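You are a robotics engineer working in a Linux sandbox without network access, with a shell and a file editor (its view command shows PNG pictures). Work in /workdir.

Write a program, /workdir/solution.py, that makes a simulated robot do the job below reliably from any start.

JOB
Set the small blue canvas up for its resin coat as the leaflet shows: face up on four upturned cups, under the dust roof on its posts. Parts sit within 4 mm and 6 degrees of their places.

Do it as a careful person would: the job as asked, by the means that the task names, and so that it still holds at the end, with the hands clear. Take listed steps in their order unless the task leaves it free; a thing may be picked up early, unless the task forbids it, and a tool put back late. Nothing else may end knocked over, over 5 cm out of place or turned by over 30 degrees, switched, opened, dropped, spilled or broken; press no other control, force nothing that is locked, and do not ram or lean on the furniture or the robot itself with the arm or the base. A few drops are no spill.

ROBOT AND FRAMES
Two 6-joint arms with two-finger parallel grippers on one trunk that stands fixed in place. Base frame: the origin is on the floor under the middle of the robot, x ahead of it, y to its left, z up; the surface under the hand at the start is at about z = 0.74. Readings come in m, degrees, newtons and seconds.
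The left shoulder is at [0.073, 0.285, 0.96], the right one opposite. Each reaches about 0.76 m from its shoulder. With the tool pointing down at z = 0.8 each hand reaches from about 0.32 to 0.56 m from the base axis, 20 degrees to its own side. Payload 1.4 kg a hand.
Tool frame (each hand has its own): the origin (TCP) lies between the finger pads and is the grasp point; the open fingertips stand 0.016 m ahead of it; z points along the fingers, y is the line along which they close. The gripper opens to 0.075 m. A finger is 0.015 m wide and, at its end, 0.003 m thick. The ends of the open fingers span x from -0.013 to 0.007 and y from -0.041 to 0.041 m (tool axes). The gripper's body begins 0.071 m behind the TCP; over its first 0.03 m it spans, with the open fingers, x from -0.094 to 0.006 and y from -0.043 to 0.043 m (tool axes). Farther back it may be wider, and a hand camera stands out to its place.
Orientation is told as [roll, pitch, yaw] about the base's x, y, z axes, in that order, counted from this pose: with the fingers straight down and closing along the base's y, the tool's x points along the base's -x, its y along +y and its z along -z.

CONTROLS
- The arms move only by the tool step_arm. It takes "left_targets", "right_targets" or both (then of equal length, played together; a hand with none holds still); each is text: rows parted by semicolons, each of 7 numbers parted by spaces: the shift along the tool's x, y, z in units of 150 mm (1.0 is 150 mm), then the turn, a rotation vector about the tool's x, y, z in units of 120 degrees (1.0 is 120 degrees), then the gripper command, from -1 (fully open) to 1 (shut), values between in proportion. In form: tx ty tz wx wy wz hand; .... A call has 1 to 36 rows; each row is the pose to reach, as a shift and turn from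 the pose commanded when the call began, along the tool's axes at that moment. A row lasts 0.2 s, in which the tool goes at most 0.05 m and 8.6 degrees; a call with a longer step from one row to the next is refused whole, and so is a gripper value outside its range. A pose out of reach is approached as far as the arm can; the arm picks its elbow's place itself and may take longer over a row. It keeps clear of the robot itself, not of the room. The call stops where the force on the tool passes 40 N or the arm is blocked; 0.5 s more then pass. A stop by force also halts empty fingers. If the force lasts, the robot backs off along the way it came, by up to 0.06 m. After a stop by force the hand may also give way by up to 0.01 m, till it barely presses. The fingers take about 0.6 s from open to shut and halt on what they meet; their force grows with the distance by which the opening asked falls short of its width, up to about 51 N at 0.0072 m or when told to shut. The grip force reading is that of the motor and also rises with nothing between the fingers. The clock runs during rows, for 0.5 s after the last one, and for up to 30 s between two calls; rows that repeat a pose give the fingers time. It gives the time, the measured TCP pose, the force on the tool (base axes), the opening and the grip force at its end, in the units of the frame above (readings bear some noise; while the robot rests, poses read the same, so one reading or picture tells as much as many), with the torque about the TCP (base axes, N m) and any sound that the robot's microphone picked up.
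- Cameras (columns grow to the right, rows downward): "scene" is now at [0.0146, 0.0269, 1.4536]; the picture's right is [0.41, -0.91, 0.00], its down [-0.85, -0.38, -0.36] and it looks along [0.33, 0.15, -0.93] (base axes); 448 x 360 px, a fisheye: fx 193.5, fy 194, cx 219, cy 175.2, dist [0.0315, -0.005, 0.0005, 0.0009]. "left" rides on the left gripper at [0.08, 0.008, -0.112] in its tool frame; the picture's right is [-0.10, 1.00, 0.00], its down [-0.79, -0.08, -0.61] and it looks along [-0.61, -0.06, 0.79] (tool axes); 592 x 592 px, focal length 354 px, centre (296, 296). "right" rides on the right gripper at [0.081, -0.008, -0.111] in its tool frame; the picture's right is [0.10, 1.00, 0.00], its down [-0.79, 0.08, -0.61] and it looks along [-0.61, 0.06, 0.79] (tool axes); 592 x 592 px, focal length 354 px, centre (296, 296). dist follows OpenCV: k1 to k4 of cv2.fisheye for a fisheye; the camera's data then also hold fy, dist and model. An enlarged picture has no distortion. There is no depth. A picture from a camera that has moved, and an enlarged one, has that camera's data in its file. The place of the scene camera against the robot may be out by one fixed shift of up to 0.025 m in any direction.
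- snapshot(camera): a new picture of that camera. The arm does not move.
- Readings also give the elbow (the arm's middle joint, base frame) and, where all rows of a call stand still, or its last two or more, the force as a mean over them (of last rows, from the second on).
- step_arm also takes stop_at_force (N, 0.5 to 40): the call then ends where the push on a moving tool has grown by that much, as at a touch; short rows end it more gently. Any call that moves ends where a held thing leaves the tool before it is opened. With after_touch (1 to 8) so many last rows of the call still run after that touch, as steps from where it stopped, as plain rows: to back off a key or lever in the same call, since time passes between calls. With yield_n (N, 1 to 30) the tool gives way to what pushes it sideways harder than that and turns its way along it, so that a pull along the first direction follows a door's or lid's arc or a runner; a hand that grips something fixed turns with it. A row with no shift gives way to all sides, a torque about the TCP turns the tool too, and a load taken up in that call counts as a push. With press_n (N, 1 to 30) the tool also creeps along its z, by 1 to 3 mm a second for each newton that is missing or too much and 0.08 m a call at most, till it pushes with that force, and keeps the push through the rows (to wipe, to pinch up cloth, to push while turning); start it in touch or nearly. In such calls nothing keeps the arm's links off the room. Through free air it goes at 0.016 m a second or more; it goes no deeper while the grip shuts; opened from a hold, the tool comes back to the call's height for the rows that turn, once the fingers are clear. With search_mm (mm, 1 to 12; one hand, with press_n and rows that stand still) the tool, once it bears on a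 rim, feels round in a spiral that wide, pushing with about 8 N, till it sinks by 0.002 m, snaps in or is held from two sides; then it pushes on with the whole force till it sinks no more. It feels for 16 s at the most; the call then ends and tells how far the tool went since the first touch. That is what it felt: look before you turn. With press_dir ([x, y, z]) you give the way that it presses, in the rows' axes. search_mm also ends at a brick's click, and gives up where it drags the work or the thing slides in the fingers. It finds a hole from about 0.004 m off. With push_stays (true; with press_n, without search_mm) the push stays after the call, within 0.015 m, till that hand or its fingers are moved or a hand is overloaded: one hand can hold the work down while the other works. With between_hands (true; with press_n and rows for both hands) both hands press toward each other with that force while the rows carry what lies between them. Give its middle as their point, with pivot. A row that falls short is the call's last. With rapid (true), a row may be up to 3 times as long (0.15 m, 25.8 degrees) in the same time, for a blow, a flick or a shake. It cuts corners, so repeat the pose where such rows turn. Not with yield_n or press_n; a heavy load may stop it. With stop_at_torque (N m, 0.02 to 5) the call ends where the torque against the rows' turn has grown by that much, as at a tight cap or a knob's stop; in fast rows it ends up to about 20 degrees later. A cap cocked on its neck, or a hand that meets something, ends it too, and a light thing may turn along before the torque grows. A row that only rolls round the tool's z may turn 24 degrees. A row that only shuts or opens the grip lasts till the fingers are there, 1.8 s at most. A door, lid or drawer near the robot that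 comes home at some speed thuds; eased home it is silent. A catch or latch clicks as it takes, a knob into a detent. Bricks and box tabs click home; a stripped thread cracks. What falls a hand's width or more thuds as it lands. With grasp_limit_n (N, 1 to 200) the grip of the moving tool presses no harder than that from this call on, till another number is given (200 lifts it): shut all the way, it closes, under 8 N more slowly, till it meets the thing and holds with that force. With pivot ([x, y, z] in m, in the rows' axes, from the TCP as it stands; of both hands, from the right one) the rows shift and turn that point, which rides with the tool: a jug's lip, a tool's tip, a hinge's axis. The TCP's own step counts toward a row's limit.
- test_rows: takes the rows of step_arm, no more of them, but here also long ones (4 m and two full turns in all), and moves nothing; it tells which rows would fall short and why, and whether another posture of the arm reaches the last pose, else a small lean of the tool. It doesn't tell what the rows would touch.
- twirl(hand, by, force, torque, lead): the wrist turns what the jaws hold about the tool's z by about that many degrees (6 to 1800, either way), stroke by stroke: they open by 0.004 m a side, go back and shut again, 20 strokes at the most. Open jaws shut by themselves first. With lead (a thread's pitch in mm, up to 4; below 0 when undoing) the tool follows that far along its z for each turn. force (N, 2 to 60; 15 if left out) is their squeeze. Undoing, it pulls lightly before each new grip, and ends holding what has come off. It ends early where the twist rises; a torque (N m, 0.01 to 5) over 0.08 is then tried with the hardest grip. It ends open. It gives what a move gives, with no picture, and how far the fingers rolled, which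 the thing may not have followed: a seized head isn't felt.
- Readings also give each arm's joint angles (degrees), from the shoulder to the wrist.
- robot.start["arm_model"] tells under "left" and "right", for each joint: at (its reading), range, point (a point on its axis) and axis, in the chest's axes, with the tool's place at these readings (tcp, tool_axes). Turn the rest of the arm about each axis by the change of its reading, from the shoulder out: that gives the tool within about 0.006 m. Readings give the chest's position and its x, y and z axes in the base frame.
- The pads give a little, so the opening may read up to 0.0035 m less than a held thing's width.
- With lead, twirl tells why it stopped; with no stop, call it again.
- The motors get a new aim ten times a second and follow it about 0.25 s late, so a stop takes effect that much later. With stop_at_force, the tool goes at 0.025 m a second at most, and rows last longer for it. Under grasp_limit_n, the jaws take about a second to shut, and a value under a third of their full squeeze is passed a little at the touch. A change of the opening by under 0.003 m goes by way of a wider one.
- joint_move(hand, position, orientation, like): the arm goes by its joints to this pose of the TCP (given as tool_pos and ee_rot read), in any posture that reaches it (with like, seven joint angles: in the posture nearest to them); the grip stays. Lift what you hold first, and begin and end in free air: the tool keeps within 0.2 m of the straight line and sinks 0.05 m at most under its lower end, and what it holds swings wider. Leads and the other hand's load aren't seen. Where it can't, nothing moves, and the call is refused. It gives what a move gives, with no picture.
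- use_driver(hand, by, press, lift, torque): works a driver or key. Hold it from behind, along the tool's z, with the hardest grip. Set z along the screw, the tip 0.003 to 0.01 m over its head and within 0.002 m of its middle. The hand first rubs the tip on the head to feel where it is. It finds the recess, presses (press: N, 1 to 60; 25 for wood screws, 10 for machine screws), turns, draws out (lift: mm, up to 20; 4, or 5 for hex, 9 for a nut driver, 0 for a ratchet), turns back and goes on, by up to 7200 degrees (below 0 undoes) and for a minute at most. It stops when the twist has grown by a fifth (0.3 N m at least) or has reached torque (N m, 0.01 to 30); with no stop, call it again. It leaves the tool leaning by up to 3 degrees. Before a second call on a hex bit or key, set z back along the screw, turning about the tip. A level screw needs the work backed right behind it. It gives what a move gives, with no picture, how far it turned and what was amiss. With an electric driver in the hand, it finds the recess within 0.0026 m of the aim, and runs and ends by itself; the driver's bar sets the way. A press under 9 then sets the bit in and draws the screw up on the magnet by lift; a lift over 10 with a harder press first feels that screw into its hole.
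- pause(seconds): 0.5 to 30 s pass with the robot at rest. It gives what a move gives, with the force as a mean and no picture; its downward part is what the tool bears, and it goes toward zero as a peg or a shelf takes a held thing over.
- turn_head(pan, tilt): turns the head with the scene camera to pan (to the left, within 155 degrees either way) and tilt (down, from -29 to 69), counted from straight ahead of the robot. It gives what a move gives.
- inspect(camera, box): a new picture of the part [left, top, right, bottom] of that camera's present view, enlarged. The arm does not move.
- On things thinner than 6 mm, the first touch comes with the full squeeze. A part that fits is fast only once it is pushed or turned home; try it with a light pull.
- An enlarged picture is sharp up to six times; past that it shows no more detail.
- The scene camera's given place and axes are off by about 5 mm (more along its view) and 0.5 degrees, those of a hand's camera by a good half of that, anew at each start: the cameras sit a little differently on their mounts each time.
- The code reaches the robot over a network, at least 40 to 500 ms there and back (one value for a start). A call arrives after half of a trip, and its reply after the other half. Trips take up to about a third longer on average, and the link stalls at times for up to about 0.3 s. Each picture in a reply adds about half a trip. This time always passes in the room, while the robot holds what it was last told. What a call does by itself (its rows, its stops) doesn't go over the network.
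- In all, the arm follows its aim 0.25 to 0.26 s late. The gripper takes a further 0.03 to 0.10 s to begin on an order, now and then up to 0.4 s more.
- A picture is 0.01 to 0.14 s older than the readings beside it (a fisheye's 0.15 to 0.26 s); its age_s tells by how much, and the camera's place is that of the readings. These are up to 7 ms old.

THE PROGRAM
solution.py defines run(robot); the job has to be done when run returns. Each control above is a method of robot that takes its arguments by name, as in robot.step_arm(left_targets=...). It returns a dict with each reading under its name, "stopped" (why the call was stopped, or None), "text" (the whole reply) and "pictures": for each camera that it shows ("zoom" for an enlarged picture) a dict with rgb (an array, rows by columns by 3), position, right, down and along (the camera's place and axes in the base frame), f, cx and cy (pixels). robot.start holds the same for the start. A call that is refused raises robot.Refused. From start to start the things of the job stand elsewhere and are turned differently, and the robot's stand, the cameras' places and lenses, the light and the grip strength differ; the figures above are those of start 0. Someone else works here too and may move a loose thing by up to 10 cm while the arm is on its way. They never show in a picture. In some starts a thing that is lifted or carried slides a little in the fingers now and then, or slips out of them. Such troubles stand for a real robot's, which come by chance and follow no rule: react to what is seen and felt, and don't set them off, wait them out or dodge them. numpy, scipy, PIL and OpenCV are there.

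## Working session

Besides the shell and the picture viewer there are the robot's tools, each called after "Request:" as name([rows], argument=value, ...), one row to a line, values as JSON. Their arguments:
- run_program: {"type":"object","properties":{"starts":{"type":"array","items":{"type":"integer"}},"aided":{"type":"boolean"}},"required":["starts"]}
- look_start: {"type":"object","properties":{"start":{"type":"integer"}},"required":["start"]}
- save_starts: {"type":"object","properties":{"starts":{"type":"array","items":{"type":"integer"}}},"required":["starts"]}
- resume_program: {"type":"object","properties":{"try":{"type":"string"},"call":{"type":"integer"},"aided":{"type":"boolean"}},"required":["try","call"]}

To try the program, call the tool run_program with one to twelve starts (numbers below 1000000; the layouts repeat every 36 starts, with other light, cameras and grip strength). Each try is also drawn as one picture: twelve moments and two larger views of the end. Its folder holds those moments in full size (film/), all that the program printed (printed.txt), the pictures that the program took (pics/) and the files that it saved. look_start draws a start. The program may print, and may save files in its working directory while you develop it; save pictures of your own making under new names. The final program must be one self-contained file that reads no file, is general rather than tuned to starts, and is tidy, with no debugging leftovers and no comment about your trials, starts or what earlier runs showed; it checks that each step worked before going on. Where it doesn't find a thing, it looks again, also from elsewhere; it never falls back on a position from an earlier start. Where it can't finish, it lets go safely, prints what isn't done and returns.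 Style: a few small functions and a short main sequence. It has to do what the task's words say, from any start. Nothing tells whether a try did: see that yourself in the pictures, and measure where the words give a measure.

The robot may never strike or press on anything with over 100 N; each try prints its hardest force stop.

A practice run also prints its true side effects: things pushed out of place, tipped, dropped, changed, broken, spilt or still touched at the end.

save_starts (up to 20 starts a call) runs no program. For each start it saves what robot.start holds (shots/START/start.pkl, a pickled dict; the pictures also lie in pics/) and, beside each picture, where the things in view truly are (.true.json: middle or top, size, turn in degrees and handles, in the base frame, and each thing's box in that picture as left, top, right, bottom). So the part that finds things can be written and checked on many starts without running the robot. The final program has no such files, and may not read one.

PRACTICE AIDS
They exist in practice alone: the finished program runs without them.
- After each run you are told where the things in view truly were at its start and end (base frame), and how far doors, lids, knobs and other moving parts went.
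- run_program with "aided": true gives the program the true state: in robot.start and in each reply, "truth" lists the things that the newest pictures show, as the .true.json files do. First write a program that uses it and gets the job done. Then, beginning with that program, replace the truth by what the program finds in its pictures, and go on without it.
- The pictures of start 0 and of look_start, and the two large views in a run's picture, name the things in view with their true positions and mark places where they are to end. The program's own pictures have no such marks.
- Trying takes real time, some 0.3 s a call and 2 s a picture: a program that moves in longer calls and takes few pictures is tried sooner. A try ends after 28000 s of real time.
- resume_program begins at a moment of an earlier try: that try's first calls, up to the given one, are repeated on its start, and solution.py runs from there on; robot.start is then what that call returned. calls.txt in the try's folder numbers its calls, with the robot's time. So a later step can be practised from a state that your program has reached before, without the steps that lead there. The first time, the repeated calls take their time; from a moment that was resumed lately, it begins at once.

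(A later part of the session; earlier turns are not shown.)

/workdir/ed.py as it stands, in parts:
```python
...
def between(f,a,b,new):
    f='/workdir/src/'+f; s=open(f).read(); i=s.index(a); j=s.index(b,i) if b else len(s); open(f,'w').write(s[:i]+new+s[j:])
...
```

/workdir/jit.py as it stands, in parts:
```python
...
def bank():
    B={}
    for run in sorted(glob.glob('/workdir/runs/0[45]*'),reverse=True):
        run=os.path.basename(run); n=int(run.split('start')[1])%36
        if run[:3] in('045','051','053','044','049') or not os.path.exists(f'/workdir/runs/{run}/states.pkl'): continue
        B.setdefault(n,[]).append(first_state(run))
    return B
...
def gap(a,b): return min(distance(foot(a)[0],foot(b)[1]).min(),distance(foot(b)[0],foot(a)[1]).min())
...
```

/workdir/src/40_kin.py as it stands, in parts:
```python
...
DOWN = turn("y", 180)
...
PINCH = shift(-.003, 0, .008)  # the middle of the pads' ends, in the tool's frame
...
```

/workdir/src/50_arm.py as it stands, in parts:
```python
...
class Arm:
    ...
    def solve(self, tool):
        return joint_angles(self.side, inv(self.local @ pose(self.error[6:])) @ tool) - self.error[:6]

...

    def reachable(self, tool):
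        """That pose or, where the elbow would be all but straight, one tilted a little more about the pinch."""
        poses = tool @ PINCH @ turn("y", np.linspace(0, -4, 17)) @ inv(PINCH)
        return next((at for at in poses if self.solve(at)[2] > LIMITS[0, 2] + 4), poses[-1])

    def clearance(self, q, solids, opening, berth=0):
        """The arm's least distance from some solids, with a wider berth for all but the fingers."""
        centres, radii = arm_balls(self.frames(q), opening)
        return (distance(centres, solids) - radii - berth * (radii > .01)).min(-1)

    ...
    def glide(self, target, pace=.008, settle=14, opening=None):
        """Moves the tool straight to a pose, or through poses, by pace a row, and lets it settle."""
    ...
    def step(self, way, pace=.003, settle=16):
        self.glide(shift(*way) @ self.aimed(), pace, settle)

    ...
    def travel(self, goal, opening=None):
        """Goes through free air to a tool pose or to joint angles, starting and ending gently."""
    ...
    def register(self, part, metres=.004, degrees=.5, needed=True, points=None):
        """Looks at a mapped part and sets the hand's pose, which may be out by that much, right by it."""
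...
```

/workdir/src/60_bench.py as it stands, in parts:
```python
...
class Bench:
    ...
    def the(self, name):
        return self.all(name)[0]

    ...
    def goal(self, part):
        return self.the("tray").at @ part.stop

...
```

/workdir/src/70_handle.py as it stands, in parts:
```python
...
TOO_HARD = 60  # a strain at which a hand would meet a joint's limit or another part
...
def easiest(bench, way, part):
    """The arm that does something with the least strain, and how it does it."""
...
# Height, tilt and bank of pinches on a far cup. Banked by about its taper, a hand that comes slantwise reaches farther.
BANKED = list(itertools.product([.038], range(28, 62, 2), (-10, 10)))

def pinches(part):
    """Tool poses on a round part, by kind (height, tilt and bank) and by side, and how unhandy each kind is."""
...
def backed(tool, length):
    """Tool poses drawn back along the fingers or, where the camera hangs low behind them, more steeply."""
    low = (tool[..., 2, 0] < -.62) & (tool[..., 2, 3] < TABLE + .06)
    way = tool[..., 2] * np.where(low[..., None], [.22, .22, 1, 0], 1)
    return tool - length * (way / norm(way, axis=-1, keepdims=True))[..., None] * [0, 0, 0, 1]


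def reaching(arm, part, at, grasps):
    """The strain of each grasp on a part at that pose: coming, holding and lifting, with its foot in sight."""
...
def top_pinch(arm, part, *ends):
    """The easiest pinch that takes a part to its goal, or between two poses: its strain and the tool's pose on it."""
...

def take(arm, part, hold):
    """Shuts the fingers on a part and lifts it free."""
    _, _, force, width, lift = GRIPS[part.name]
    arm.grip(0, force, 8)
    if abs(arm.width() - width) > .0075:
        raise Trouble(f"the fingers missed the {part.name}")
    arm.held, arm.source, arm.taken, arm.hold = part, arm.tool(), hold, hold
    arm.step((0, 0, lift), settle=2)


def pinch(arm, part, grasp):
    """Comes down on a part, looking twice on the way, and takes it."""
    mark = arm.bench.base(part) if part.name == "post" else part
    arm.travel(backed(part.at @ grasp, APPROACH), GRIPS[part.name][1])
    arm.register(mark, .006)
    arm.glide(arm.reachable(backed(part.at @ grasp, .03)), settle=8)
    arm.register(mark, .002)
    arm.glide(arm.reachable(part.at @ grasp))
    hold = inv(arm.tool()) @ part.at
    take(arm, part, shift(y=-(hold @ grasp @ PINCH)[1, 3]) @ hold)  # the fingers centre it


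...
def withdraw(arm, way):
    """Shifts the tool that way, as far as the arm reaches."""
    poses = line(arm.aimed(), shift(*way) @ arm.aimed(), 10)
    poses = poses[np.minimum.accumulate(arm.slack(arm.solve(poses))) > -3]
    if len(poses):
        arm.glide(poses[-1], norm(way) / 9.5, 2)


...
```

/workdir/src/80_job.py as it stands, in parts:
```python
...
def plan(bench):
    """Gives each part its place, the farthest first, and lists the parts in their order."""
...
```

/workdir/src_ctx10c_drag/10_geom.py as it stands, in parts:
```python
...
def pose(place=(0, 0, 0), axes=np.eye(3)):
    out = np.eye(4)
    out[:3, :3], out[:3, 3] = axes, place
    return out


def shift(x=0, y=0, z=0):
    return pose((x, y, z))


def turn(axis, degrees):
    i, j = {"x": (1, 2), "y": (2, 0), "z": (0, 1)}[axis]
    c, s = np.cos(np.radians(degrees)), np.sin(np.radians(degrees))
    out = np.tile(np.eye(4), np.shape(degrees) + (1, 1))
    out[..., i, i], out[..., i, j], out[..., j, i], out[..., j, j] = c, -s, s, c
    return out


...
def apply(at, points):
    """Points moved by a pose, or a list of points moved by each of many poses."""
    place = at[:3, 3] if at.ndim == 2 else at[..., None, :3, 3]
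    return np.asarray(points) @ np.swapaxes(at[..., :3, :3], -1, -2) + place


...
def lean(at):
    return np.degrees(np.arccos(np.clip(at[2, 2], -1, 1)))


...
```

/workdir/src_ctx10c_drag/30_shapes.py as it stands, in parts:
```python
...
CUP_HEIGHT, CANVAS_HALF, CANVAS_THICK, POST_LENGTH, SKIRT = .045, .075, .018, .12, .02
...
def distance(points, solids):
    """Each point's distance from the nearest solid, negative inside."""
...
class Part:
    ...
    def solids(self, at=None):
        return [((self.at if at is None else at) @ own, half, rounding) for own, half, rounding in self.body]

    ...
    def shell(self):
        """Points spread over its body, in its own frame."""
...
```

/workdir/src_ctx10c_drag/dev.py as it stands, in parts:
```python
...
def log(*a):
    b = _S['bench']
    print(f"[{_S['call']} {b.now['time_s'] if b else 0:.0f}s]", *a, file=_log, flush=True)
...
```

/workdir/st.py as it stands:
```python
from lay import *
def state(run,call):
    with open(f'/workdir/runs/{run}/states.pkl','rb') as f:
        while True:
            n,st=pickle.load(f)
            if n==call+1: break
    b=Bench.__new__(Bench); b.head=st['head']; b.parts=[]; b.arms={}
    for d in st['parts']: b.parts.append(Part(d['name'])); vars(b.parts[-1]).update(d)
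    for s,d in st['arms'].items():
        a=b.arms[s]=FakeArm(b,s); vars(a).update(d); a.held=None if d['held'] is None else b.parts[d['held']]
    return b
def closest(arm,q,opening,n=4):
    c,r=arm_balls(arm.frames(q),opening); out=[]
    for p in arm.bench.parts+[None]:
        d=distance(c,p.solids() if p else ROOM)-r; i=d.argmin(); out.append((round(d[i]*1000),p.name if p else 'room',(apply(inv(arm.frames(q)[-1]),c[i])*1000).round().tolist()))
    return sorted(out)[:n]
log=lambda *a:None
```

View /workdir/pics/m.png

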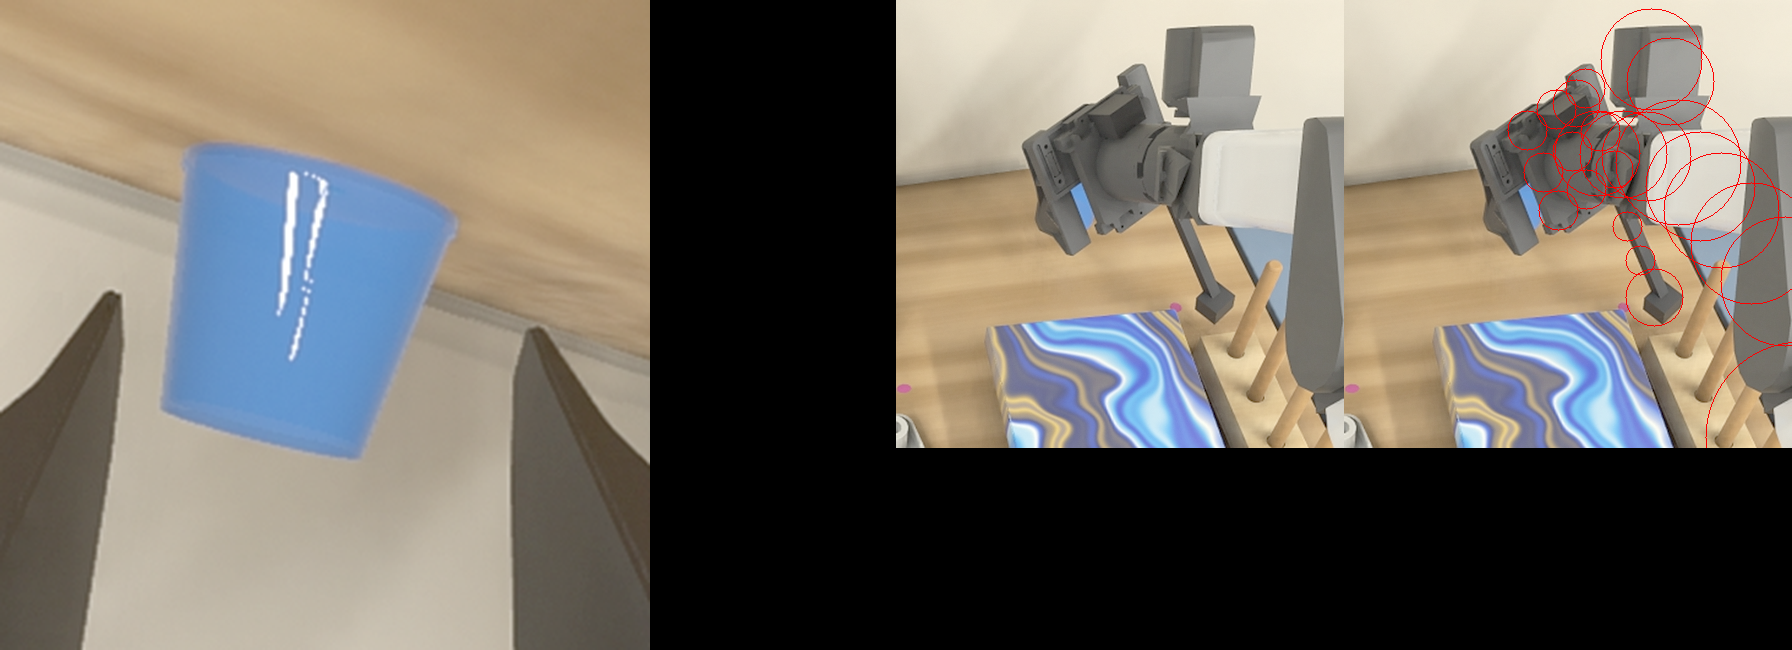

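```bash
cd /workdir; cat > /tmp/e.py <<'E'
import sys; sys.path.insert(0,'/workdir'); from ed import *
between(A,'    def reachable(self','    def clearance(self, q','')
sub(H,'arm.reachable(backed(part.at @ grasp, .03))','backed(part.at @ grasp, .03)')
sub(H,'arm.reachable(part.at @ grasp)','part.at @ grasp')
sub(H,'product([.038], range(28, 62, 2)','product([.034], range(28, 50, 2)')
sub(H,'''def take(arm, part, hold):''','''def rim_hook(arm, cup):
    """The easiest way to draw a far cup by its top's far rim to where it can be pinched: strain, tool pose, way."""
    tilts, rolls = np.array(list(itertools.product(range(40, 68, 3), (-90, 90)))).T
    others = [s for other in arm.bench.parts if other is not cup for s in other.solids()]
    options = [(TOO_HARD,)]
    for heading, length in itertools.product(turn("z", np.arange(-60, 61, 10)), (.03, .05, .07, .09)):
        way = -length * heading[:3, 0]
        rim = pose(cup.at[:3, 3]) @ heading @ shift(.023, 0, CUP_HEIGHT)
        tools = rim @ turn("y", -tilts) @ DOWN @ turn("z", rolls) @ inv(PINCH)
        strain = arm.strain(np.array([shift(z=.04) @ tools, tools, pose(way) @ tools]), 0, cup).max(0) + tilts / 10
        if strain.min() < TOO_HARD and distance(apply(pose(way) @ cup.at, cup.shell()), others).min() > .01:
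            after = reaching(arm, cup, pose(way) @ cup.at, pinches(cup)[0]).min()
            options.append((strain.min() + after, tools[strain.argmin()], way))
    return min(options, key=lambda option: option[0])


def draw_near(bench, cup):
    """Lays the shut fingertips over the far rim of a cup's top, and draws it along."""
    arm, tool, way = easiest(bench, rim_hook, cup)
    log('   way', way * 1000, 'tilt', round(180 - lean(tool)))
    arm.travel(shift(z=.04) @ tool, 0)
    arm.register(cup, .006)
    arm.glide(shift(z=.018) @ tool, settle=8)
    arm.register(cup, .003, needed=False)
    arm.glide(shift(z=-.004) @ tool, .002, 8)
    arm.step(way, settle=4)
    cup.at = pose(way) @ cup.at
    withdraw(arm, (0, 0, .04))


def take(arm, part, hold):''')
E
python3 /tmp/e.py; cat > /tmp/far6.py <<'E'
import sys; sys.path.insert(0,'/workdir')
from jit import *
B=bank()
def rep(tag,b,dx=0):
    p=plan(b)[0]; a=b.arms['right']; c=b.the('canvas'); p.at=shift(dx)@p.at; a.local=pose()
    d=norm(p.at[:2,3]-a.error[6:8]-[.06,-.3]); t=time.time()
    s,g=top_pinch(a,p); s2,*h=rim_hook(a,p)
    print(tag,'reach',round(d,3),'gap',round(gap(p,c)*1000),'pinch',round(s,1),round(180-lean(g)),a.solve(p.at@g)[2].round(),'drag',round(s2,1),*([(h[1][:2]*1000).round(),round(180-lean(h[0])),a.solve(h[0]).round(),'after',round(top_pinch(a,p,pose(h[1])@p.at,b.goal(p))[0],1)] if h else []),round(time.time()-t,1))
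for n in (6,8,11,14,29):
    for dx in (-.02,0,.02,.04)[n!=29:]: rep(f'L{n}',copy.deepcopy(B[n][-1]),dx)
E
python3 /tmp/far6.py
```

```text
L6 reach 0.616 gap 33 pinch 20.8 31 36.0 drag 25.1 [-28. -10.] 40 [  1.  60.  71.   7.  12. 105.] after 18.9 0.9
L6 reach 0.636 gap 53 pinch 15.9 35 37.0 drag 21.5 [-30.  -5.] 40 [ 3. 65. 60. 11.  4. 96.] after 21.3 1.3
L6 reach 0.656 gap 73 pinch 24.6 41 39.0 drag 13.2 [-30.  -5.] 46 [ 3. 68. 59.  4.  5. 96.] after 14.1 1.5
L8 reach 0.654 gap 74 pinch 13.5 47 51.0 drag 10.5 [-30.  -5.] 49 [ -8.  72.  53.   6.  14. -72.] after 6.6 1.2
L8 reach 0.674 gap 94 pinch 21.5 47 33.0 drag 12.6 [-30.  -5.] 55 [ -8.  76.  50.  -0.  15. -73.] after 11.1 1.0
L8 reach 0.694 gap 114 pinch 59.4 55 31.0 drag 21.1 [-49.  -9.] 55 [  0.  76.  51.  -2.   8. 102.] after 11.1 0.9
L11 reach 0.628 gap 26 pinch 26.2 35 41.0 drag 60 0.2
L11 reach 0.648 gap 46 pinch 26.4 37 31.0 drag 24.1 [-30.   5.] 46 [  2.  66.  64.   5.  -7. -96.] after 24.8 0.7
L11 reach 0.668 gap 66 pinch 48.1 45 34.0 drag 23.6 [-28. -10.] 46 [  5.  71.  53.  12.  12. 103.] after 22.7 1.1
L14 reach 0.613 gap 21 pinch 23.1 33 49.0 drag 60 0.3
L14 reach 0.633 gap 41 pinch 15.3 35 38.0 drag 30.9 [-26.  15.] 49 [  5.  73.  50.  14. -25.  60.] after 19.4 1.0
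L14 reach 0.653 gap 60 pinch 33.0 41 42.0 drag 19.3 [-47. -17.] 40 [ -3.  70.  50.  23.  15. 103.] after 14.0 1.1
L29 reach 0.678 gap 119 pinch 61.3 47 30.0 drag 10.2 [-69. -12.] 49 [-3. 73. 52. 12. 11. 96.] after 6.8 1.5
L29 reach 0.698 gap 139 pinch 55.2 55 30.0 drag 13.8 [-89. -16.] 49 [-3. 81. 35. 21. 11. 95.] after 7.2 1.4
L29 reach 0.717 gap 159 pinch 83.4 60 33.0 drag 18.2 [-69. -12.] 61 [-4. 83. 42.  0. 13. 93.] after 16.4 1.1
L29 reach 0.737 gap 179 pinch 198.9 65 28.0 drag 26.2 [-89. -16.] 67 [-4. 92. 28. -1. 13. 92.] after 15.2 0.8
```

```bash
cd /workdir && ls && wc -l src/* && cat build.sh && cat src/80_job.py
```

```text
__pycache__
a1.py
a10.py
a2.py
a3.py
a4.py
a5.py
a6.py
a7.py
a8.py
a9.py
b1.py
b2.py
b3.py
b4.py
b5.py
b6.py
b7.py
b8.py
b9.py
build.sh
c1.py
c2.py
c3.py
c4.py
c5.py
c6.py
cal.pkl
d1.py
d10.py
d2.py
d3.py
d4.py
d5.py
d6.py
d7.py
d8.py
d9.py
ds.sh
dump.py
dump.txt
e1.py
e2.py
e3.py
e4.py
e5.py
e6.py
e7.py
ed.py
ev.sh
f1.py
f2.py
f3.py
f4.py
f5.py
f6.py
fallen.pkl
fin.py
h1.py
h10.py
h11.py
h2.py
h3.py
h4.py
h5.py
h6.py
h7.py
h8.py
h9.py
heldposts.pkl
jit.py
jit2.py
lay.py
lg.sh
lib.py
log.txt
lying.pkl
mkresume.py
mont.py
p1.py
p2.py
p3.py
p4.py
pics
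postpicks.pkl
r1.txt
r2.txt
reg.py
runs
shots
show.py
sl.sh
solution.py
solution_044.py
solution_049.py
solution_056.py
src
src_ctx10a
src_ctx10b
src_ctx10c_drag
src_ctx2
src_ctx3
src_ctx4
src_ctx5
src_ctx6
src_ctx7
src_ctx8
src_ctx8b
src_ctx9
st.py
start0
sum.py
t1.py
    71 src/10_geom.py
   163 src/20_vision.py
   230 src/30_shapes.py
    65 src/40_kin.py
   262 src/50_arm.py
   278 src/60_bench.py
   434 src/70_handle.py
   159 src/80_job.py
    30 src/base0.py
    47 src/dbg.py
   113 src/dev.py
    21 src/drop.py
    19 src/kin0.py
    16 src/mot0.py
    20 src/t_all.py
    22 src/t_cal.py
    16 src/t_cup.py
    20 src/t_dith.py
    11 src/t_post.py
    17 src/x1.py
    19 src/x2.py
     7 src/x3.py
  2040 total
#!/bin/bash
# build.sh [extra files appended]; without extras: the final program, log lines stripped
cd /workdir
if [ $# = 0 ]; then cat src/[1-9]*.py | grep -v '^ *log(' > solution.py; else cat src/[1-9]*.py "$@" > solution.py; fi
python3 - <<'P'
import re
s=open('/workdir/solution.py').read()
s=re.sub(r'\n{4,}','\n\n\n',s)
s=re.sub(r'\n\n\n(    def )',r'\n\n\1',s)
s=re.sub(r'\n+(# -{20,})',r'\n\n\n\1',s)
open('/workdir/solution.py','w').write(s.rstrip()+'\n')
P
python3 -m py_compile solution.py


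# ---------------------------------------------------------------- the job

# The leaflet's steps. Kind of part: its places in the tray, their height, how to pick and to put it.
STEPS = {"cup": (PADS, FLOOR, pick_from_above, set_down),
         "canvas": ([(0, 0)], FLOOR + CUP_HEIGHT, pick_by_edge, lay),
         "post": (SOCKETS, FLOOR, pick_from_above, plant),
         "roof": ([(0, 0)], FLOOR + POST_LENGTH - SKIRT, pick_from_above, set_down)}
TOLERANCE = {"cup": .0032, "canvas": .0022, "post": .005, "roof": .0027}
TRIES, KNOCKS = 10, 3  # it gives up after so many tries at one part, or stops by force in all


def plan(bench):
    """Gives each part its place, the farthest first, and lists the parts in their order."""
    def remoteness(at):
        return apart(at, links("right", np.zeros(6))[0])
    order = []
    for name, (spots, height, _, _) in STEPS.items():
        parts = sorted(bench.all(name), key=lambda part: remoteness(part.at), reverse=name == "cup")
        places = sorted((shift(*spot, height) for spot in spots), key=lambda at: -remoteness(bench.the("tray").at @ at))
        for part, place in zip(parts, places):
            part.place = part.stop = place
        order += parts
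    return order


def back_off(arm):
    """Gets a hand clear after a trouble, with what it still holds; what it has lost is expected below."""
    part, bench = arm.held, arm.bench
    if part or abs(arm.aim - arm.rest).max() > 3:
        bench.call("pause", seconds=1.5)
        if part and arm.width() > .005:
            return withdraw(arm, (0, 0, .035))
        if part:
            part.at = bench.resting(part, part.at)
        release(arm, max(arm.opening, min(arm.width() + .03, FULL_OPEN)))


def fallen(bench, part):
    return part.name in FALLEN and lean(part.at) > 45 and not bench.carrier(part)


def in_doubt(bench, part):
    """Whether a round part leans, or a cup is still off its pad after a try."""
    failed = part.name == "cup" and part.tries > 1 and not bench.seated(part, .01)
    return part.name in FALLEN and (lean(part.at) > 10 or failed) and not bench.carrier(part)


def hemmed_in(bench, cup):
    """Whether a fallen cup, off its place, lies so close to others that no hand gets at it cleanly."""
    return fallen(bench, cup) and apart(cup.at, bench.goal(cup)) > .07 and all(
        reaching(arm, cup, cup.at, pinches(cup)[0]).min() > 12 for arm in bench.arms.values())


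def needs_turning(bench, part):
    """Whether a fallen part is much easier to stand up once it has been laid otherwise."""
    return least_strain(bench, top_pinch, part) >= min(least_strain(bench, half_way, part) + 9, TOO_HARD)


def can_nudge(bench, canvas):
    return bench.seated(canvas, .045) and least_strain(bench, edge_push, canvas) < TOO_HARD / 2


def move(bench, part, aside):
    """One try at bringing a part to its place or nearer to it or, if it is to go aside, back to where it was."""
    tray, (_, _, pick, put) = bench.the("tray"), STEPS[part.name]
    part.tries += 1
    for needed in (tray, bench.base(part), part):
        if needed.lost:
            bench.scout(needed)
        needed.touched = True
    if in_doubt(bench, part) and bench.lookouts(part):
        bench.examine(part)
    if aside or not bench.carrier(part):
        part.stop = inv(tray.at) @ part.home if aside else part.place
    if fallen(bench, part) and part.name == "post":  # either end can be its foot
        part.at = min(part.at @ shift(z=POST_LENGTH) @ DOWN, part.at,
                      key=lambda at: least_strain(bench, top_pinch, part, at, bench.goal(part)))
    if fallen(bench, part) and needs_turning(bench, part):
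        turn_round(bench, part)
    elif part.name == "canvas" and not aside and can_nudge(bench, part):
        nudge(bench, part)
    elif aside or not bench.seated(part, TOLERANCE[part.name]):
        if not bench.carrier(part):
            part.stop = next_socket(bench, part) if part.name == "post" else part.stop
            pick(bench, part)
        put(bench.carrier(part), part)
        part.at = bench.goal(part)


def undone(bench, order):
    """The parts that are not in place; one that was, or that has had many tries, may lie a little farther off."""
    for part in order:
        part.done = bench.seated(part, TOLERANCE[part.name] + .0009 * (part.done or part.tries > TRIES / 2))
    return [part for part in order if not part.done]


def defer(bench, order):
    """Lets a cup that is hemmed in change turns and places with the next one."""
    due = [part for part in undone(bench, order) if part.name == "cup"]
    if len(due) > 1 and hemmed_in(bench, due[0]) and not hemmed_in(bench, due[1]):
        first, second = due[:2]
        i, j = order.index(first), order.index(second)
        order[i], order[j], first.place, second.place = second, first, second.place, first.place
        first.stop = first.place


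def work(bench, order):
    """Moves the part in hand, else the first that is due or what covers it, and then looks at all again."""
    while due := undone(bench, order):
        part = next(filter(bench.carrier, order), bench.cover(due[0]) or due[0])
        if part.tries == TRIES or bench.knocks >= KNOCKS:
            return
        if not attempt(move, bench, part, part.name in COVERS.get(due[0].name, [])):
            for arm in bench.arms.values():
                attempt(back_off, arm)
        if not bench.carrier(part) or part.tries % 2 == 0:
            attempt(bench.update)
            defer(bench, order)


def attempt(action, *arguments):
    try:
        action(*arguments)
    except Trouble as trouble:
        print("Trouble:", trouble)
        return False
    return True


def prepare(bench):
    """Maps the table, again with the head turned otherwise where a part is not seen, and calibrates the arms."""
    for pan, tilt in [(-10, 58), (-25, 52), (-8, 55)]:
        mapped = attempt(bench.survey, pan, tilt)
        if mapped and not any(part.lost for part in bench.parts):
            break
    if not mapped or bench.the("tray").lost:
        raise Trouble("the tray and the parts are not to be found")
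    for arm, _ in itertools.product(bench.arms.values(), range(3)):
        if not (arm.calibrated or attempt(arm.calibrate)):
            attempt(bench.update)


def clear_hands(bench):
    for arm in bench.arms.values():
        if arm.held:
            attempt(put_down, arm, arm.source)
        attempt(arm.park)


def run(robot):
    bench, left = Bench(robot), list(STEPS)
    if attempt(prepare, bench):
        order = plan(bench)
        work(bench, order)
        left = [part.name for part in undone(bench, order)]
    clear_hands(bench)
    print("Not in place: " + ", ".join(left) if left else "The canvas lies on its cups under the roof.")
```

```bash
cd /workdir && cat src/70_handle.py
```

```text
# ---------------------------------------------------------------- picking up

# name: heights of the pinch, opening on the way, grip force, width when held, lift that frees it
GRIPS = {"cup": ([.033], .07, 10, .044, .025), "post": ([.075, .087, .099], .036, 60, .012, .045),
         "roof": ([.042], .06, 60, .028, .06), "canvas": ([], FULL_OPEN, 20, CANVAS_THICK, .045)}
APPROACH = .07  # the length of the straight way to a pinch
OUTSIDE = shift(z=-.034)  # from a finger under the canvas to one clear of it
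SHORT = .009  # laid this far short of its place, the canvas's far edge comes down on the cups' flat tops
TOO_HARD = 60  # a strain at which a hand would meet a joint's limit or another part


def ways(bench, way, *what):
    """How each calibrated arm would do something, the least strain first."""
    arms = [arm for arm in bench.arms.values() if arm.calibrated]
    options = [(strain, arm, *how) for arm in arms for strain, *how in [way(arm, *what)]]
    return sorted(options + [(TOO_HARD,)], key=lambda option: option[0])


def least_strain(bench, way, *what):
    return ways(bench, way, *what)[0][0]


def easiest(bench, way, part):
    """The arm that does something with the least strain, and how it does it."""
    _, *how = ways(bench, way, part)[0]
    if not how:
        raise Trouble(f"no arm gets at the {part.name}")
    log('   easiest', how[0].side, round(_, 1))
    return how


TILTS, AROUND = np.r_[-10:85:5, 90:350:10], np.arange(-180, 180, 9)
# Height, tilt and bank of pinches on a far cup. Banked by about its taper, a hand that comes slantwise reaches farther.
BANKED = list(itertools.product([.034], range(28, 50, 2), (-10, 10)))


def pinches(part):
    """Tool poses on a round part, by kind (height, tilt and bank) and by side, and how unhandy each kind is."""
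    upright = lean(part.at) < 20
    kinds = list(itertools.product(GRIPS[part.name][0], TILTS[TILTS < 70] if upright else TILTS, [0]))
    kinds += BANKED * bool(upright and part.name == "cup")
    grasps = np.array([shift(z=height) @ turn("z", AROUND) @ turn("x", bank) @ turn("y", -tilt) @ DOWN @ inv(PINCH)
                       for height, tilt, bank in kinds])
    heights, tilts, banks = np.transpose(kinds)
    return grasps, np.minimum(wrap(tilts) ** 2 / 900, 4) + 20 * heights + abs(banks) / 3


def backed(tool, length):
    """Tool poses drawn back along the fingers or, where the camera hangs low behind them, more steeply."""
    low = (tool[..., 2, 0] < -.62) & (tool[..., 2, 3] < TABLE + .06)
    way = tool[..., 2] * np.where(low[..., None], [.22, .22, 1, 0], 1)
    return tool - length * (way / norm(way, axis=-1, keepdims=True))[..., None] * [0, 0, 0, 1]


def reaching(arm, part, at, grasps):
    """The strain of each grasp on a part at that pose: coming, holding and lifting, with its foot in sight."""
    _, opening, _, _, lift = GRIPS[part.name]
    sight = np.linspace(apply(at, [0, 0, .02]), (at @ grasps @ arm.mount)[..., :3, 3], 24)[2:12]
    screens = arm.obstacles(part, arm.bench.the("tray"), arm.bench.the("holder"))
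    hidden = np.clip(1.5 - distance(sight, screens).min(0) / .008, 0, 1.5)
    below = inv(grasps @ arm.mount) @ [0, 0, -.026, 1]
    unseen = np.maximum(np.degrees(np.arctan2(-below[..., 1], below[..., 2])) - 35, 0) * (lean(at) < 20)
    tools = [shift(z=lift) @ at @ grasps] + [backed(at @ grasps, back) for back in np.linspace(0, APPROACH, 4)]
    return arm.strain(np.array(tools), opening, part).max(0) + 6 * hidden ** 2 + .7 * unseen ** 2


def top_pinch(arm, part, *ends):
    """The easiest pinch that takes a part to its goal, or between two poses: its strain and the tool's pose on it."""
    grasps, unhandy = pinches(part)
    here, there = (reaching(arm, part, at, grasps) for at in ends or (part.at, arm.bench.goal(part)))
    alike = wrap(AROUND[:, None] - AROUND, part.period or 1) == 0
    strain = here + np.where(alike, there[:, None], np.inf).min(2) + unhandy[:, None]
    return strain.min(), grasps[np.unravel_index(strain.argmin(), strain.shape)]


def next_socket(bench, post):
    """A post's own socket or, if that is easier, a free one in which it can change hands."""
    def strain(place):
        stops = [post.at, tray @ place] + [tray @ post.place] * (place is not post.place)
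        return sum(least_strain(bench, top_pinch, post, *ends) for ends in zip(stops, stops[1:]))
    tray = bench.the("tray").at
    free = [other.place for other in bench.all("post") if not bench.seated(other, .02)]
    return min(free, key=strain) if strain(post.place) > 4 else post.place


def free_spots(bench, part):
    """Where a part can be laid: where it is, where it stood, and the roomiest spots amid the others."""
    others = [other for other in bench.parts if other is not part]
    homes = np.array([other.home[:2, 3] for other in others])
    grid = GRID[np.all((GRID[..., :2] > homes.min(0) + .03) & (GRID[..., :2] < homes.max(0) - .03), -1)]
    room = distance(grid + [0, 0, .01], [s for other in others for s in other.solids()])
    spots = [part.corners().mean(0), part.home[:3, 3]]
    while room.max() > part.corners(pose())[:, 2].mean() + .02:
        spots.append(grid[room.argmax()])
        room[norm(grid - spots[-1], axis=1) < .08] = 0
    return spots


def half_way(arm, part):
    """For a fallen part, the easiest way to lay it so that it can be stood up: strain, grasp, the tool's last pose."""
    grasps, _ = pinches(part)
    here, there = (reaching(arm, part, at, grasps) for at in (part.at, arm.bench.goal(part)))
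    options = []
    for spot, heading in itertools.product(free_spots(arm.bench, part), range(0, 360, 15)):
        rest = shift(*spot[:2], TABLE + .002) @ turn("z", heading) @ FALLEN[part.name][0]
        level = grasps[:, AROUND % 180 == 0]
        laid = reaching(arm, part, rest, level)
        first, second = (strain.min(1) + laid.min(1) for strain in (here, there))
        kind = first.argmin()
        options.append((np.hypot(first.min(), second.min()), grasps[kind, here[kind].argmin()],
                        rest @ level[kind, laid[kind].argmin()]))
    return min(options, key=lambda option: option[0])


def into_the_open(arm, part):
    """The easiest way to take a fallen part, as it lies, to a roomier spot: strain, grasp, the tool's last pose."""
    grasps, (here, *spots) = pinches(part)[0], free_spots(arm.bench, part)[:3]
    there = shift(*(spots[-1] - here)[:2], TABLE + .002 - part.corners()[:, 2].min()) @ part.at
    strain = reaching(arm, part, part.at, grasps) + reaching(arm, part, there, grasps)
    grasp = grasps[np.unravel_index(strain.argmin(), strain.shape)]
    return strain.min(), grasp, there @ grasp


def rim_hook(arm, cup):
    """The easiest way to draw a far cup by its top's far rim to where it can be pinched: strain, tool pose, way."""
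    tilts, rolls = np.array(list(itertools.product(range(40, 68, 3), (-90, 90)))).T
    others = [s for other in arm.bench.parts if other is not cup for s in other.solids()]
    options = [(TOO_HARD,)]
    for heading, length in itertools.product(turn("z", np.arange(-60, 61, 10)), (.03, .05, .07, .09)):
        way = -length * heading[:3, 0]
        rim = pose(cup.at[:3, 3]) @ heading @ shift(.023, 0, CUP_HEIGHT)
        tools = rim @ turn("y", -tilts) @ DOWN @ turn("z", rolls) @ inv(PINCH)
        strain = arm.strain(np.array([shift(z=.04) @ tools, tools, pose(way) @ tools]), 0, cup).max(0) + tilts / 10
        if strain.min() < TOO_HARD and distance(apply(pose(way) @ cup.at, cup.shell()), others).min() > .01:
            after = reaching(arm, cup, pose(way) @ cup.at, pinches(cup)[0]).min()
            options.append((strain.min() + after, tools[strain.argmin()], way))
    return min(options, key=lambda option: option[0])


def draw_near(bench, cup):
    """Lays the shut fingertips over the far rim of a cup's top, and draws it along."""
    arm, tool, way = easiest(bench, rim_hook, cup)
    log('   way', way * 1000, 'tilt', round(180 - lean(tool)))
    arm.travel(shift(z=.04) @ tool, 0)
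    arm.register(cup, .006)
    arm.glide(shift(z=.018) @ tool, settle=8)
    arm.register(cup, .003, needed=False)
    arm.glide(shift(z=-.004) @ tool, .002, 8)
    arm.step(way, settle=4)
    cup.at = pose(way) @ cup.at
    withdraw(arm, (0, 0, .04))


def take(arm, part, hold):
    """Shuts the fingers on a part and lifts it free."""
    _, _, force, width, lift = GRIPS[part.name]
    arm.grip(0, force, 8)
    if abs(arm.width() - width) > .0075:
        raise Trouble(f"the fingers missed the {part.name}")
    arm.held, arm.source, arm.taken, arm.hold = part, arm.tool(), hold, hold
    arm.step((0, 0, lift), settle=2)


def pinch(arm, part, grasp):
    """Comes down on a part, looking twice on the way, and takes it."""
    mark = arm.bench.base(part) if part.name == "post" else part
    arm.travel(backed(part.at @ grasp, APPROACH), GRIPS[part.name][1])
    arm.register(mark, .006)
    arm.glide(backed(part.at @ grasp, .03), settle=8)
    arm.register(mark, .002)
    arm.glide(part.at @ grasp)
    hold = inv(arm.tool()) @ part.at
    take(arm, part, shift(y=-(hold @ grasp @ PINCH)[1, 3]) @ hold)  # the fingers centre it


def pick_from_above(bench, part):
    arm, grasp = easiest(bench, top_pinch, part)
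    pinch(arm, part, grasp)


def tipping(at, pitch):
    """Openings, and the canvas's poses as if held, as a pitched hand shuts on its edge and so tips it up."""
    def hinge(x, degrees):
        return shift(x) @ turn("y", degrees) @ shift(-x)
    pivot = .05 if at[2, 3] < TABLE + .04 else CANVAS_HALF  # the block's far edge, or its own on the cups
    rows = np.arange(20)
    tipped = np.interp(rows, [0, 12, 19], [-3.7, min(pitch, 8), pitch])
    askew = np.radians(pitch - tipped)
    snug = (CANVAS_THICK + .02 * np.sin(askew)) / np.cos(askew) - .005
    openings = snug + (FULL_OPEN - snug) * np.maximum(1 - rows / 12, 0)
    raised = np.array([shift(z=max(opening - CANVAS_THICK, 0) / 2) for opening in openings])
    return openings, at @ hinge(pivot, tipped) @ hinge(-CANVAS_HALF, pitch - tipped) @ raised


def edge_ways(arm, at, grasps, short=0):
    """For each pinch on the canvas lying there, or that far short of it: its strain, the best side and pitch."""
    ways = [(at @ turn("z", side) @ shift(-short), pitch) for side in range(0, 360, 90) for pitch in range(6, 30, 2)]
    strain, canvas = [], arm.bench.the("canvas")
    for way in ways:
        under, shut = tipping(*way)[1][[0, -1], None] @ grasps
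        tools = np.array([under @ OUTSIDE, under, shut])
        strain.append(arm.strain(tools, FULL_OPEN, canvas, .5).max(0) + (way[1] / 13) ** 3)
    return np.min(strain, 0), [ways[i] for i in np.argmin(strain, 0)]


def edge_pinch(arm, canvas):
    """The easiest pinch on the canvas's edge: its strain, the tool's pose on the canvas, the side and pitch."""
    slants, rolls = np.array(list(itertools.product(range(-40, 41, 5), (90, -90)))).T
    grasps = (shift(.012 - CANVAS_HALF, 0, CANVAS_THICK / 2) @ turn("z", slants) @ turn("y", 90)
              @ turn("z", rolls) @ inv(PINCH))
    here, ways = edge_ways(arm, canvas.at, grasps)
    strain = here + edge_ways(arm, arm.bench.goal(canvas), grasps, SHORT)[0] + (slants / 25) ** 2
    return strain.min(), grasps[strain.argmin()], ways[strain.argmin()]


def pick_by_edge(bench, canvas):
    """Slips a finger under the canvas and pinches its edge, with the hand as flat as the arm allows."""
    arm, grasp, way = easiest(bench, edge_pinch, canvas)
    openings, poses = tipping(*way)
    tools = poses @ grasp
    log('   way', round(yaw(way[0])), way[1], 'slant', round(np.degrees(np.arctan2(grasp[1, 2], grasp[0, 2]))))
    arm.travel(shift(z=.025) @ tools[0] @ OUTSIDE, FULL_OPEN)
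    fit = bench.refit(canvas, spread=NEARBY / 2)
    if not fit.hidden and (fit.share < .45 or apart(fit.at, canvas.at) > .003):
        raise Trouble("the canvas is not where it was")
    arm.glide(tools[0] @ OUTSIDE, settle=12)
    lead = arm.lead()
    arm.glide(lead @ tools[0], .005, 10)
    arm.glide(lead @ tools, settle=4, opening=openings)
    take(arm, canvas, inv(grasp))


# ---------------------------------------------------------------- putting in place

SLIDE = np.array([.002, .001, .003, 1, 2.5, 1])  # how a held part may lie off, in the tool's axes
SKEW = np.array([.005, 0, .005, .7, 4, .7])  # the same for the canvas, as the head sees it
INWARD = [.0017, .0017, .003, 0]  # a post's aim on each try; a foot that meets the rim slides outward


def fit_held(arm, views, hold, spread):
    return arm.bench.fit_views(views, arm.held, arm.tool() @ hold, about(inv(hold) @ PINCH, spread))


def find_held(arm, views, spread):
    """Fits the held part as it lay in the fingers or, if that fits better, slid and swung about the pinch."""
    best = fit_held(arm, views, arm.taken, spread)
    if best.share - best.stray / 300 < .82:
        swings, slides = np.array(list(itertools.product(range(-60, 61, 15), (0, -.008, -.016)))).T
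        holds = PINCH @ turn("y", swings) @ inv(PINCH) @ arm.taken @ [shift(z=slide) for slide in slides]
        fits = [best] + [fit_held(arm, views, hold, spread * [2, 1, 2, 1, 3, 1]) for hold in holds]
        best = fits[np.argmax([fit.merit() - fit.stray / 300 for fit in fits] - np.r_[0, .08 + abs(swings) / 1000])]
    if best.share < .45:
        raise Trouble(f"the {arm.held.name} is not to be seen in the fingers")
    return best


def from_head(arm):
    """The head's view of the held part and its place, set right by the tray."""
    bench, tray = arm.bench, arm.bench.the("tray")
    view = bench.look(np.vstack([arm.held.corners(), apply(bench.goal(arm.held), np.c_[CORNERS * .03, [0] * 4])]))
    seen = bench.fit(view, tray, tray.at, NEARBY)
    if seen.share > .45:
        view.at = tray.at @ inv(seen.at) @ view.at
    elif not seen.hidden:
        raise Trouble("the tray is not where it was")
    return view


def feel(arm):
    """Looks how the held part lies in the fingers and over the tray."""
    part, bench, tray = arm.held, arm.bench, arm.bench.the("tray")
    hand, doubt = arm.register(tray, needed=part.name == "post")
    head = from_head(arm)
    views = {"canvas": [head], "roof": [hand]}.get(part.name, [hand, head])
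    head.doubt = doubt * (len(views) > 1)
    if part.name == "post":  # its width, enlarged, tells how far off its foot is
        mouth = apply(bench.goal(part), np.c_[CORNERS * .012, [SOCKET_DEPTH] * 4])
        shaft = apply(arm.tool() @ arm.hold, [(0, 0, -.004), (0, 0, .055)])
        close, _ = arm.register(tray, .001, .1, False, np.vstack([mouth, shaft]))
        hand.at, views = close.at, [close] + views
    part.at = find_held(arm, views, SKEW if part.name == "canvas" else SLIDE).at
    if part.name == "roof":  # the head sees more of it; the wrist gives a little under its weight
        fit = bench.fit(head, part, shift(z=-.002) @ part.at, [.005, .005, 0, .7, .7, 4])
        part.at = fit.at if fit.share > .45 else part.at
    arm.hold = inv(arm.tool()) @ part.at


def hover(arm, target):
    arm.travel(target @ inv(arm.hold))
    arm.step((0, 0, 0), settle=10)
    feel(arm)


def bring(arm, part, height):
    """Carries a part over its place, turned the way that is easiest as it lies in the fingers."""
    turns = turn("z", np.arange(0, 360, part.period or 6))
    strain = reaching(arm, part, arm.bench.goal(part), turns @ inv(arm.hold))
    part.stop = part.stop @ turns[strain.argmin()]
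    hover(arm, shift(z=height + .018) @ arm.bench.goal(part))


def align(arm, target, tolerance):
    """Brings the held part to the target by sight; returns what is left of its offset."""
    part = arm.held
    for gains in [(1, 1)] + [(.8, .5)] * 6:
        way = to_vector(inv(part.at) @ target)
        if norm(way[3:]) > 10 or norm(way[:2]) > .025:
            raise Trouble(f"the {part.name} has slid in the fingers")
        arm.glide(part.at @ from_vector(way * np.repeat(gains, 3)) @ inv(part.at) @ arm.aimed(), .004, 16)
        feel(arm)
        miss = (part.at - target)[:3, 3]
        log('   miss', miss * 1000, to_vector(inv(part.at) @ target)[3:])
        if norm(miss[:2]) < tolerance and abs(miss[2]) < .004 and norm(to_vector(inv(part.at) @ target)[3:]) < 3:
            break
    if norm(miss[:2]) > 3 * tolerance:
        raise Trouble(f"the {part.name} does not come over its place")
    return miss


def withdraw(arm, way):
    """Shifts the tool that way, as far as the arm reaches."""
    poses = line(arm.aimed(), shift(*way) @ arm.aimed(), 10)
    poses = poses[np.minimum.accumulate(arm.slack(arm.solve(poses))) > -3]
    if len(poses):
        arm.glide(poses[-1], norm(way) / 9.5, 2)


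def release(arm, opening):
    arm.held = None
    arm.grip(opening)
    withdraw(arm, (backed(arm.tool(), .05) - arm.tool())[:3, 3])


def put_down(arm, tool):
    """Lowers the held part until the tool has that pose, and lets go."""
    arm.travel(shift(z=.05) @ tool)
    arm.glide(tool, .004)
    release(arm, GRIPS[arm.held.name][1])


def turn_round(bench, part):
    arm, grasp, tool = ways(bench, half_way, part)[0][1:] or easiest(bench, into_the_open, part)
    pinch(arm, part, grasp)
    put_down(arm, tool)


def set_down(arm, part):
    """Sets a cup on its pad or, in two stages because of its skirt, the roof on the posts."""
    heights, drop = ([SKIRT + .012, .009], .002) if part.name == "roof" else ([.012], 0)
    bring(arm, part, heights[0])
    for height in heights:
        miss = align(arm, shift(z=height) @ arm.bench.goal(part), .002)
    arm.step((0, 0, drop - heights[-1]) - .7 * miss, .002, 8)
    log('sunk to', brief(part.at))
    release(arm, GRIPS[part.name][1])


def plant(arm, post):
    """Lowers a post into its socket, at first by little, to see that it has not met the rim."""
    bring(arm, post, SOCKET_DEPTH + .007)
    mouth = shift(z=SOCKET_DEPTH) @ arm.bench.goal(post)
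    miss = align(arm, shift(z=.007) @ mouth, .0012)
    inward = np.cross((0, 0, 1), arm.frames(arm.aim)[0][:3, 1]) * INWARD[(post.tries - 1) % len(INWARD)]
    for aside in (inward - .6 * miss, -.5 * inward, 0 * inward, 0 * inward):
        sunk = (mouth - post.at)[2, 3]
        depth, pace, play = (SOCKET_DEPTH, .002, .008) if sunk > .0035 else (.007, .001, .003)
        if apart(post.at, mouth) > play or sunk > SOCKET_DEPTH - .004:
            break
        arm.step((*aside[:2], sunk - depth), pace, 8)
        arm.register(arm.bench.the("tray"), .002, needed=False)
        post.at = arm.tool() @ arm.hold
        log('   foot', (post.at - mouth)[:3, 3] * 1000)
    if apart(post.at, mouth) > .008 or (mouth - post.at)[2, 3] < SOCKET_DEPTH / 2:
        raise Trouble("a post does not enter its socket")
    release(arm, GRIPS["post"][1])


def lay(arm, canvas):
    """Rests the canvas's far edge on the cups, a little short of its place, and lets the near edge down."""
    way = edge_ways(arm, arm.bench.goal(canvas), inv(arm.hold)[None], SHORT)[1][0]
    log('   lay', round(yaw(way[0])), way[1])
    openings, poses = tipping(*way)
    hover(arm, shift(z=.037) @ poses[-1])
    align(arm, shift(z=.012) @ poses[-1], .002)
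    tools, lead = poses[::-1] @ inv(arm.hold), arm.lead()
    arm.glide(lead @ tools[0], .002, 6)
    arm.held, canvas.at = None, way[0]
    arm.glide(line(lead, pose(), len(tools)) @ tools, settle=10, opening=openings[::-1])
    withdraw(arm, arm.aimed()[:3, :3] @ OUTSIDE[:3, 3])


def edge_push(arm, canvas):
    """The easiest push of both fingertips on the edge that is farthest out: its strain, last pose and direction."""
    goal = arm.bench.goal(canvas)
    side = min(goal @ turn("z", np.arange(0, 360, 90)), key=lambda at: (inv(at) @ canvas.at)[0, 3])
    way = max(-apply(inv(side), canvas.corners())[:, 0].min() - CANVAS_HALF, 0) + .008
    finger = np.vstack([np.linspace(FINGER[i], FINGER[i + 1], 20) for i in (0, 3, 4)]) * [1, 0, 1]
    tilts, rolls = np.array([(tilt, 0) for tilt in range(30, 75, 5)] + [(tilt, 180) for tilt in range(-30, 60, 5)]).T
    ends = side @ turn("y", -tilts) @ DOWN @ turn("z", rolls)
    x, _, z = np.moveaxis(apply(inv(side) @ ends, finger), -1, 0)
    z -= z.min(1, keepdims=True)
    front = np.where(z < .012, x, -1)
    tips = apply(inv(side) @ ends, finger)[..., 2].min(1)
    ends[:, :3, 3] = apply(side, np.c_[-CANVAS_HALF - front.max(1), 0 * tips, .006 - tips])
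    overhang = np.maximum(np.where(rolls, 5, 45) - tilts, 0)
    starts = shift(*-way * side[:3, 0]) @ ends
    strain = (arm.strain(np.array([shift(z=.035) @ starts, starts, ends]), FULL_OPEN, canvas, .7).max(0)
              + (overhang / 20) ** 2)
    return strain.min(), ends[strain.argmin()], side[:3, 0], way


def nudge(bench, canvas):
    """Slides the canvas on the cups, watched from the head, until it is square and in place that way."""
    arm, end, along, way = easiest(bench, edge_push, canvas)
    start, goal = shift(*-way * along) @ end, bench.goal(canvas)
    log('   push', along, round(way * 1000), 'tool z', end[:3, 2], 'x', end[:3, 0])
    arm.travel(shift(z=.035) @ start, FULL_OPEN)
    arm.register(bench.the("tray"), needed=False)
    arm.glide(start, .005, 8)
    way -= .005
    for _ in range(6):
        arm.step(way * along, .0015, 10)
        left = (end - arm.tool())[:3, 3] @ along
        guess = shift(*along * ((goal - canvas.at)[:3, 3] @ along - left + .001)) @ canvas.at
        fit = bench.refit(canvas, guess, 1.5 * NEARBY)
        way = min(left + .003, (goal - fit.at)[:3, 3] @ along - .0005)
        log('   left', round(left * 1000, 1), round(way * 1000, 1))
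        if way < .0007:
            break
    canvas.at = fit.at
    arm.step(-.008 * along, settle=0)
    withdraw(arm, (0, 0, .03))
```

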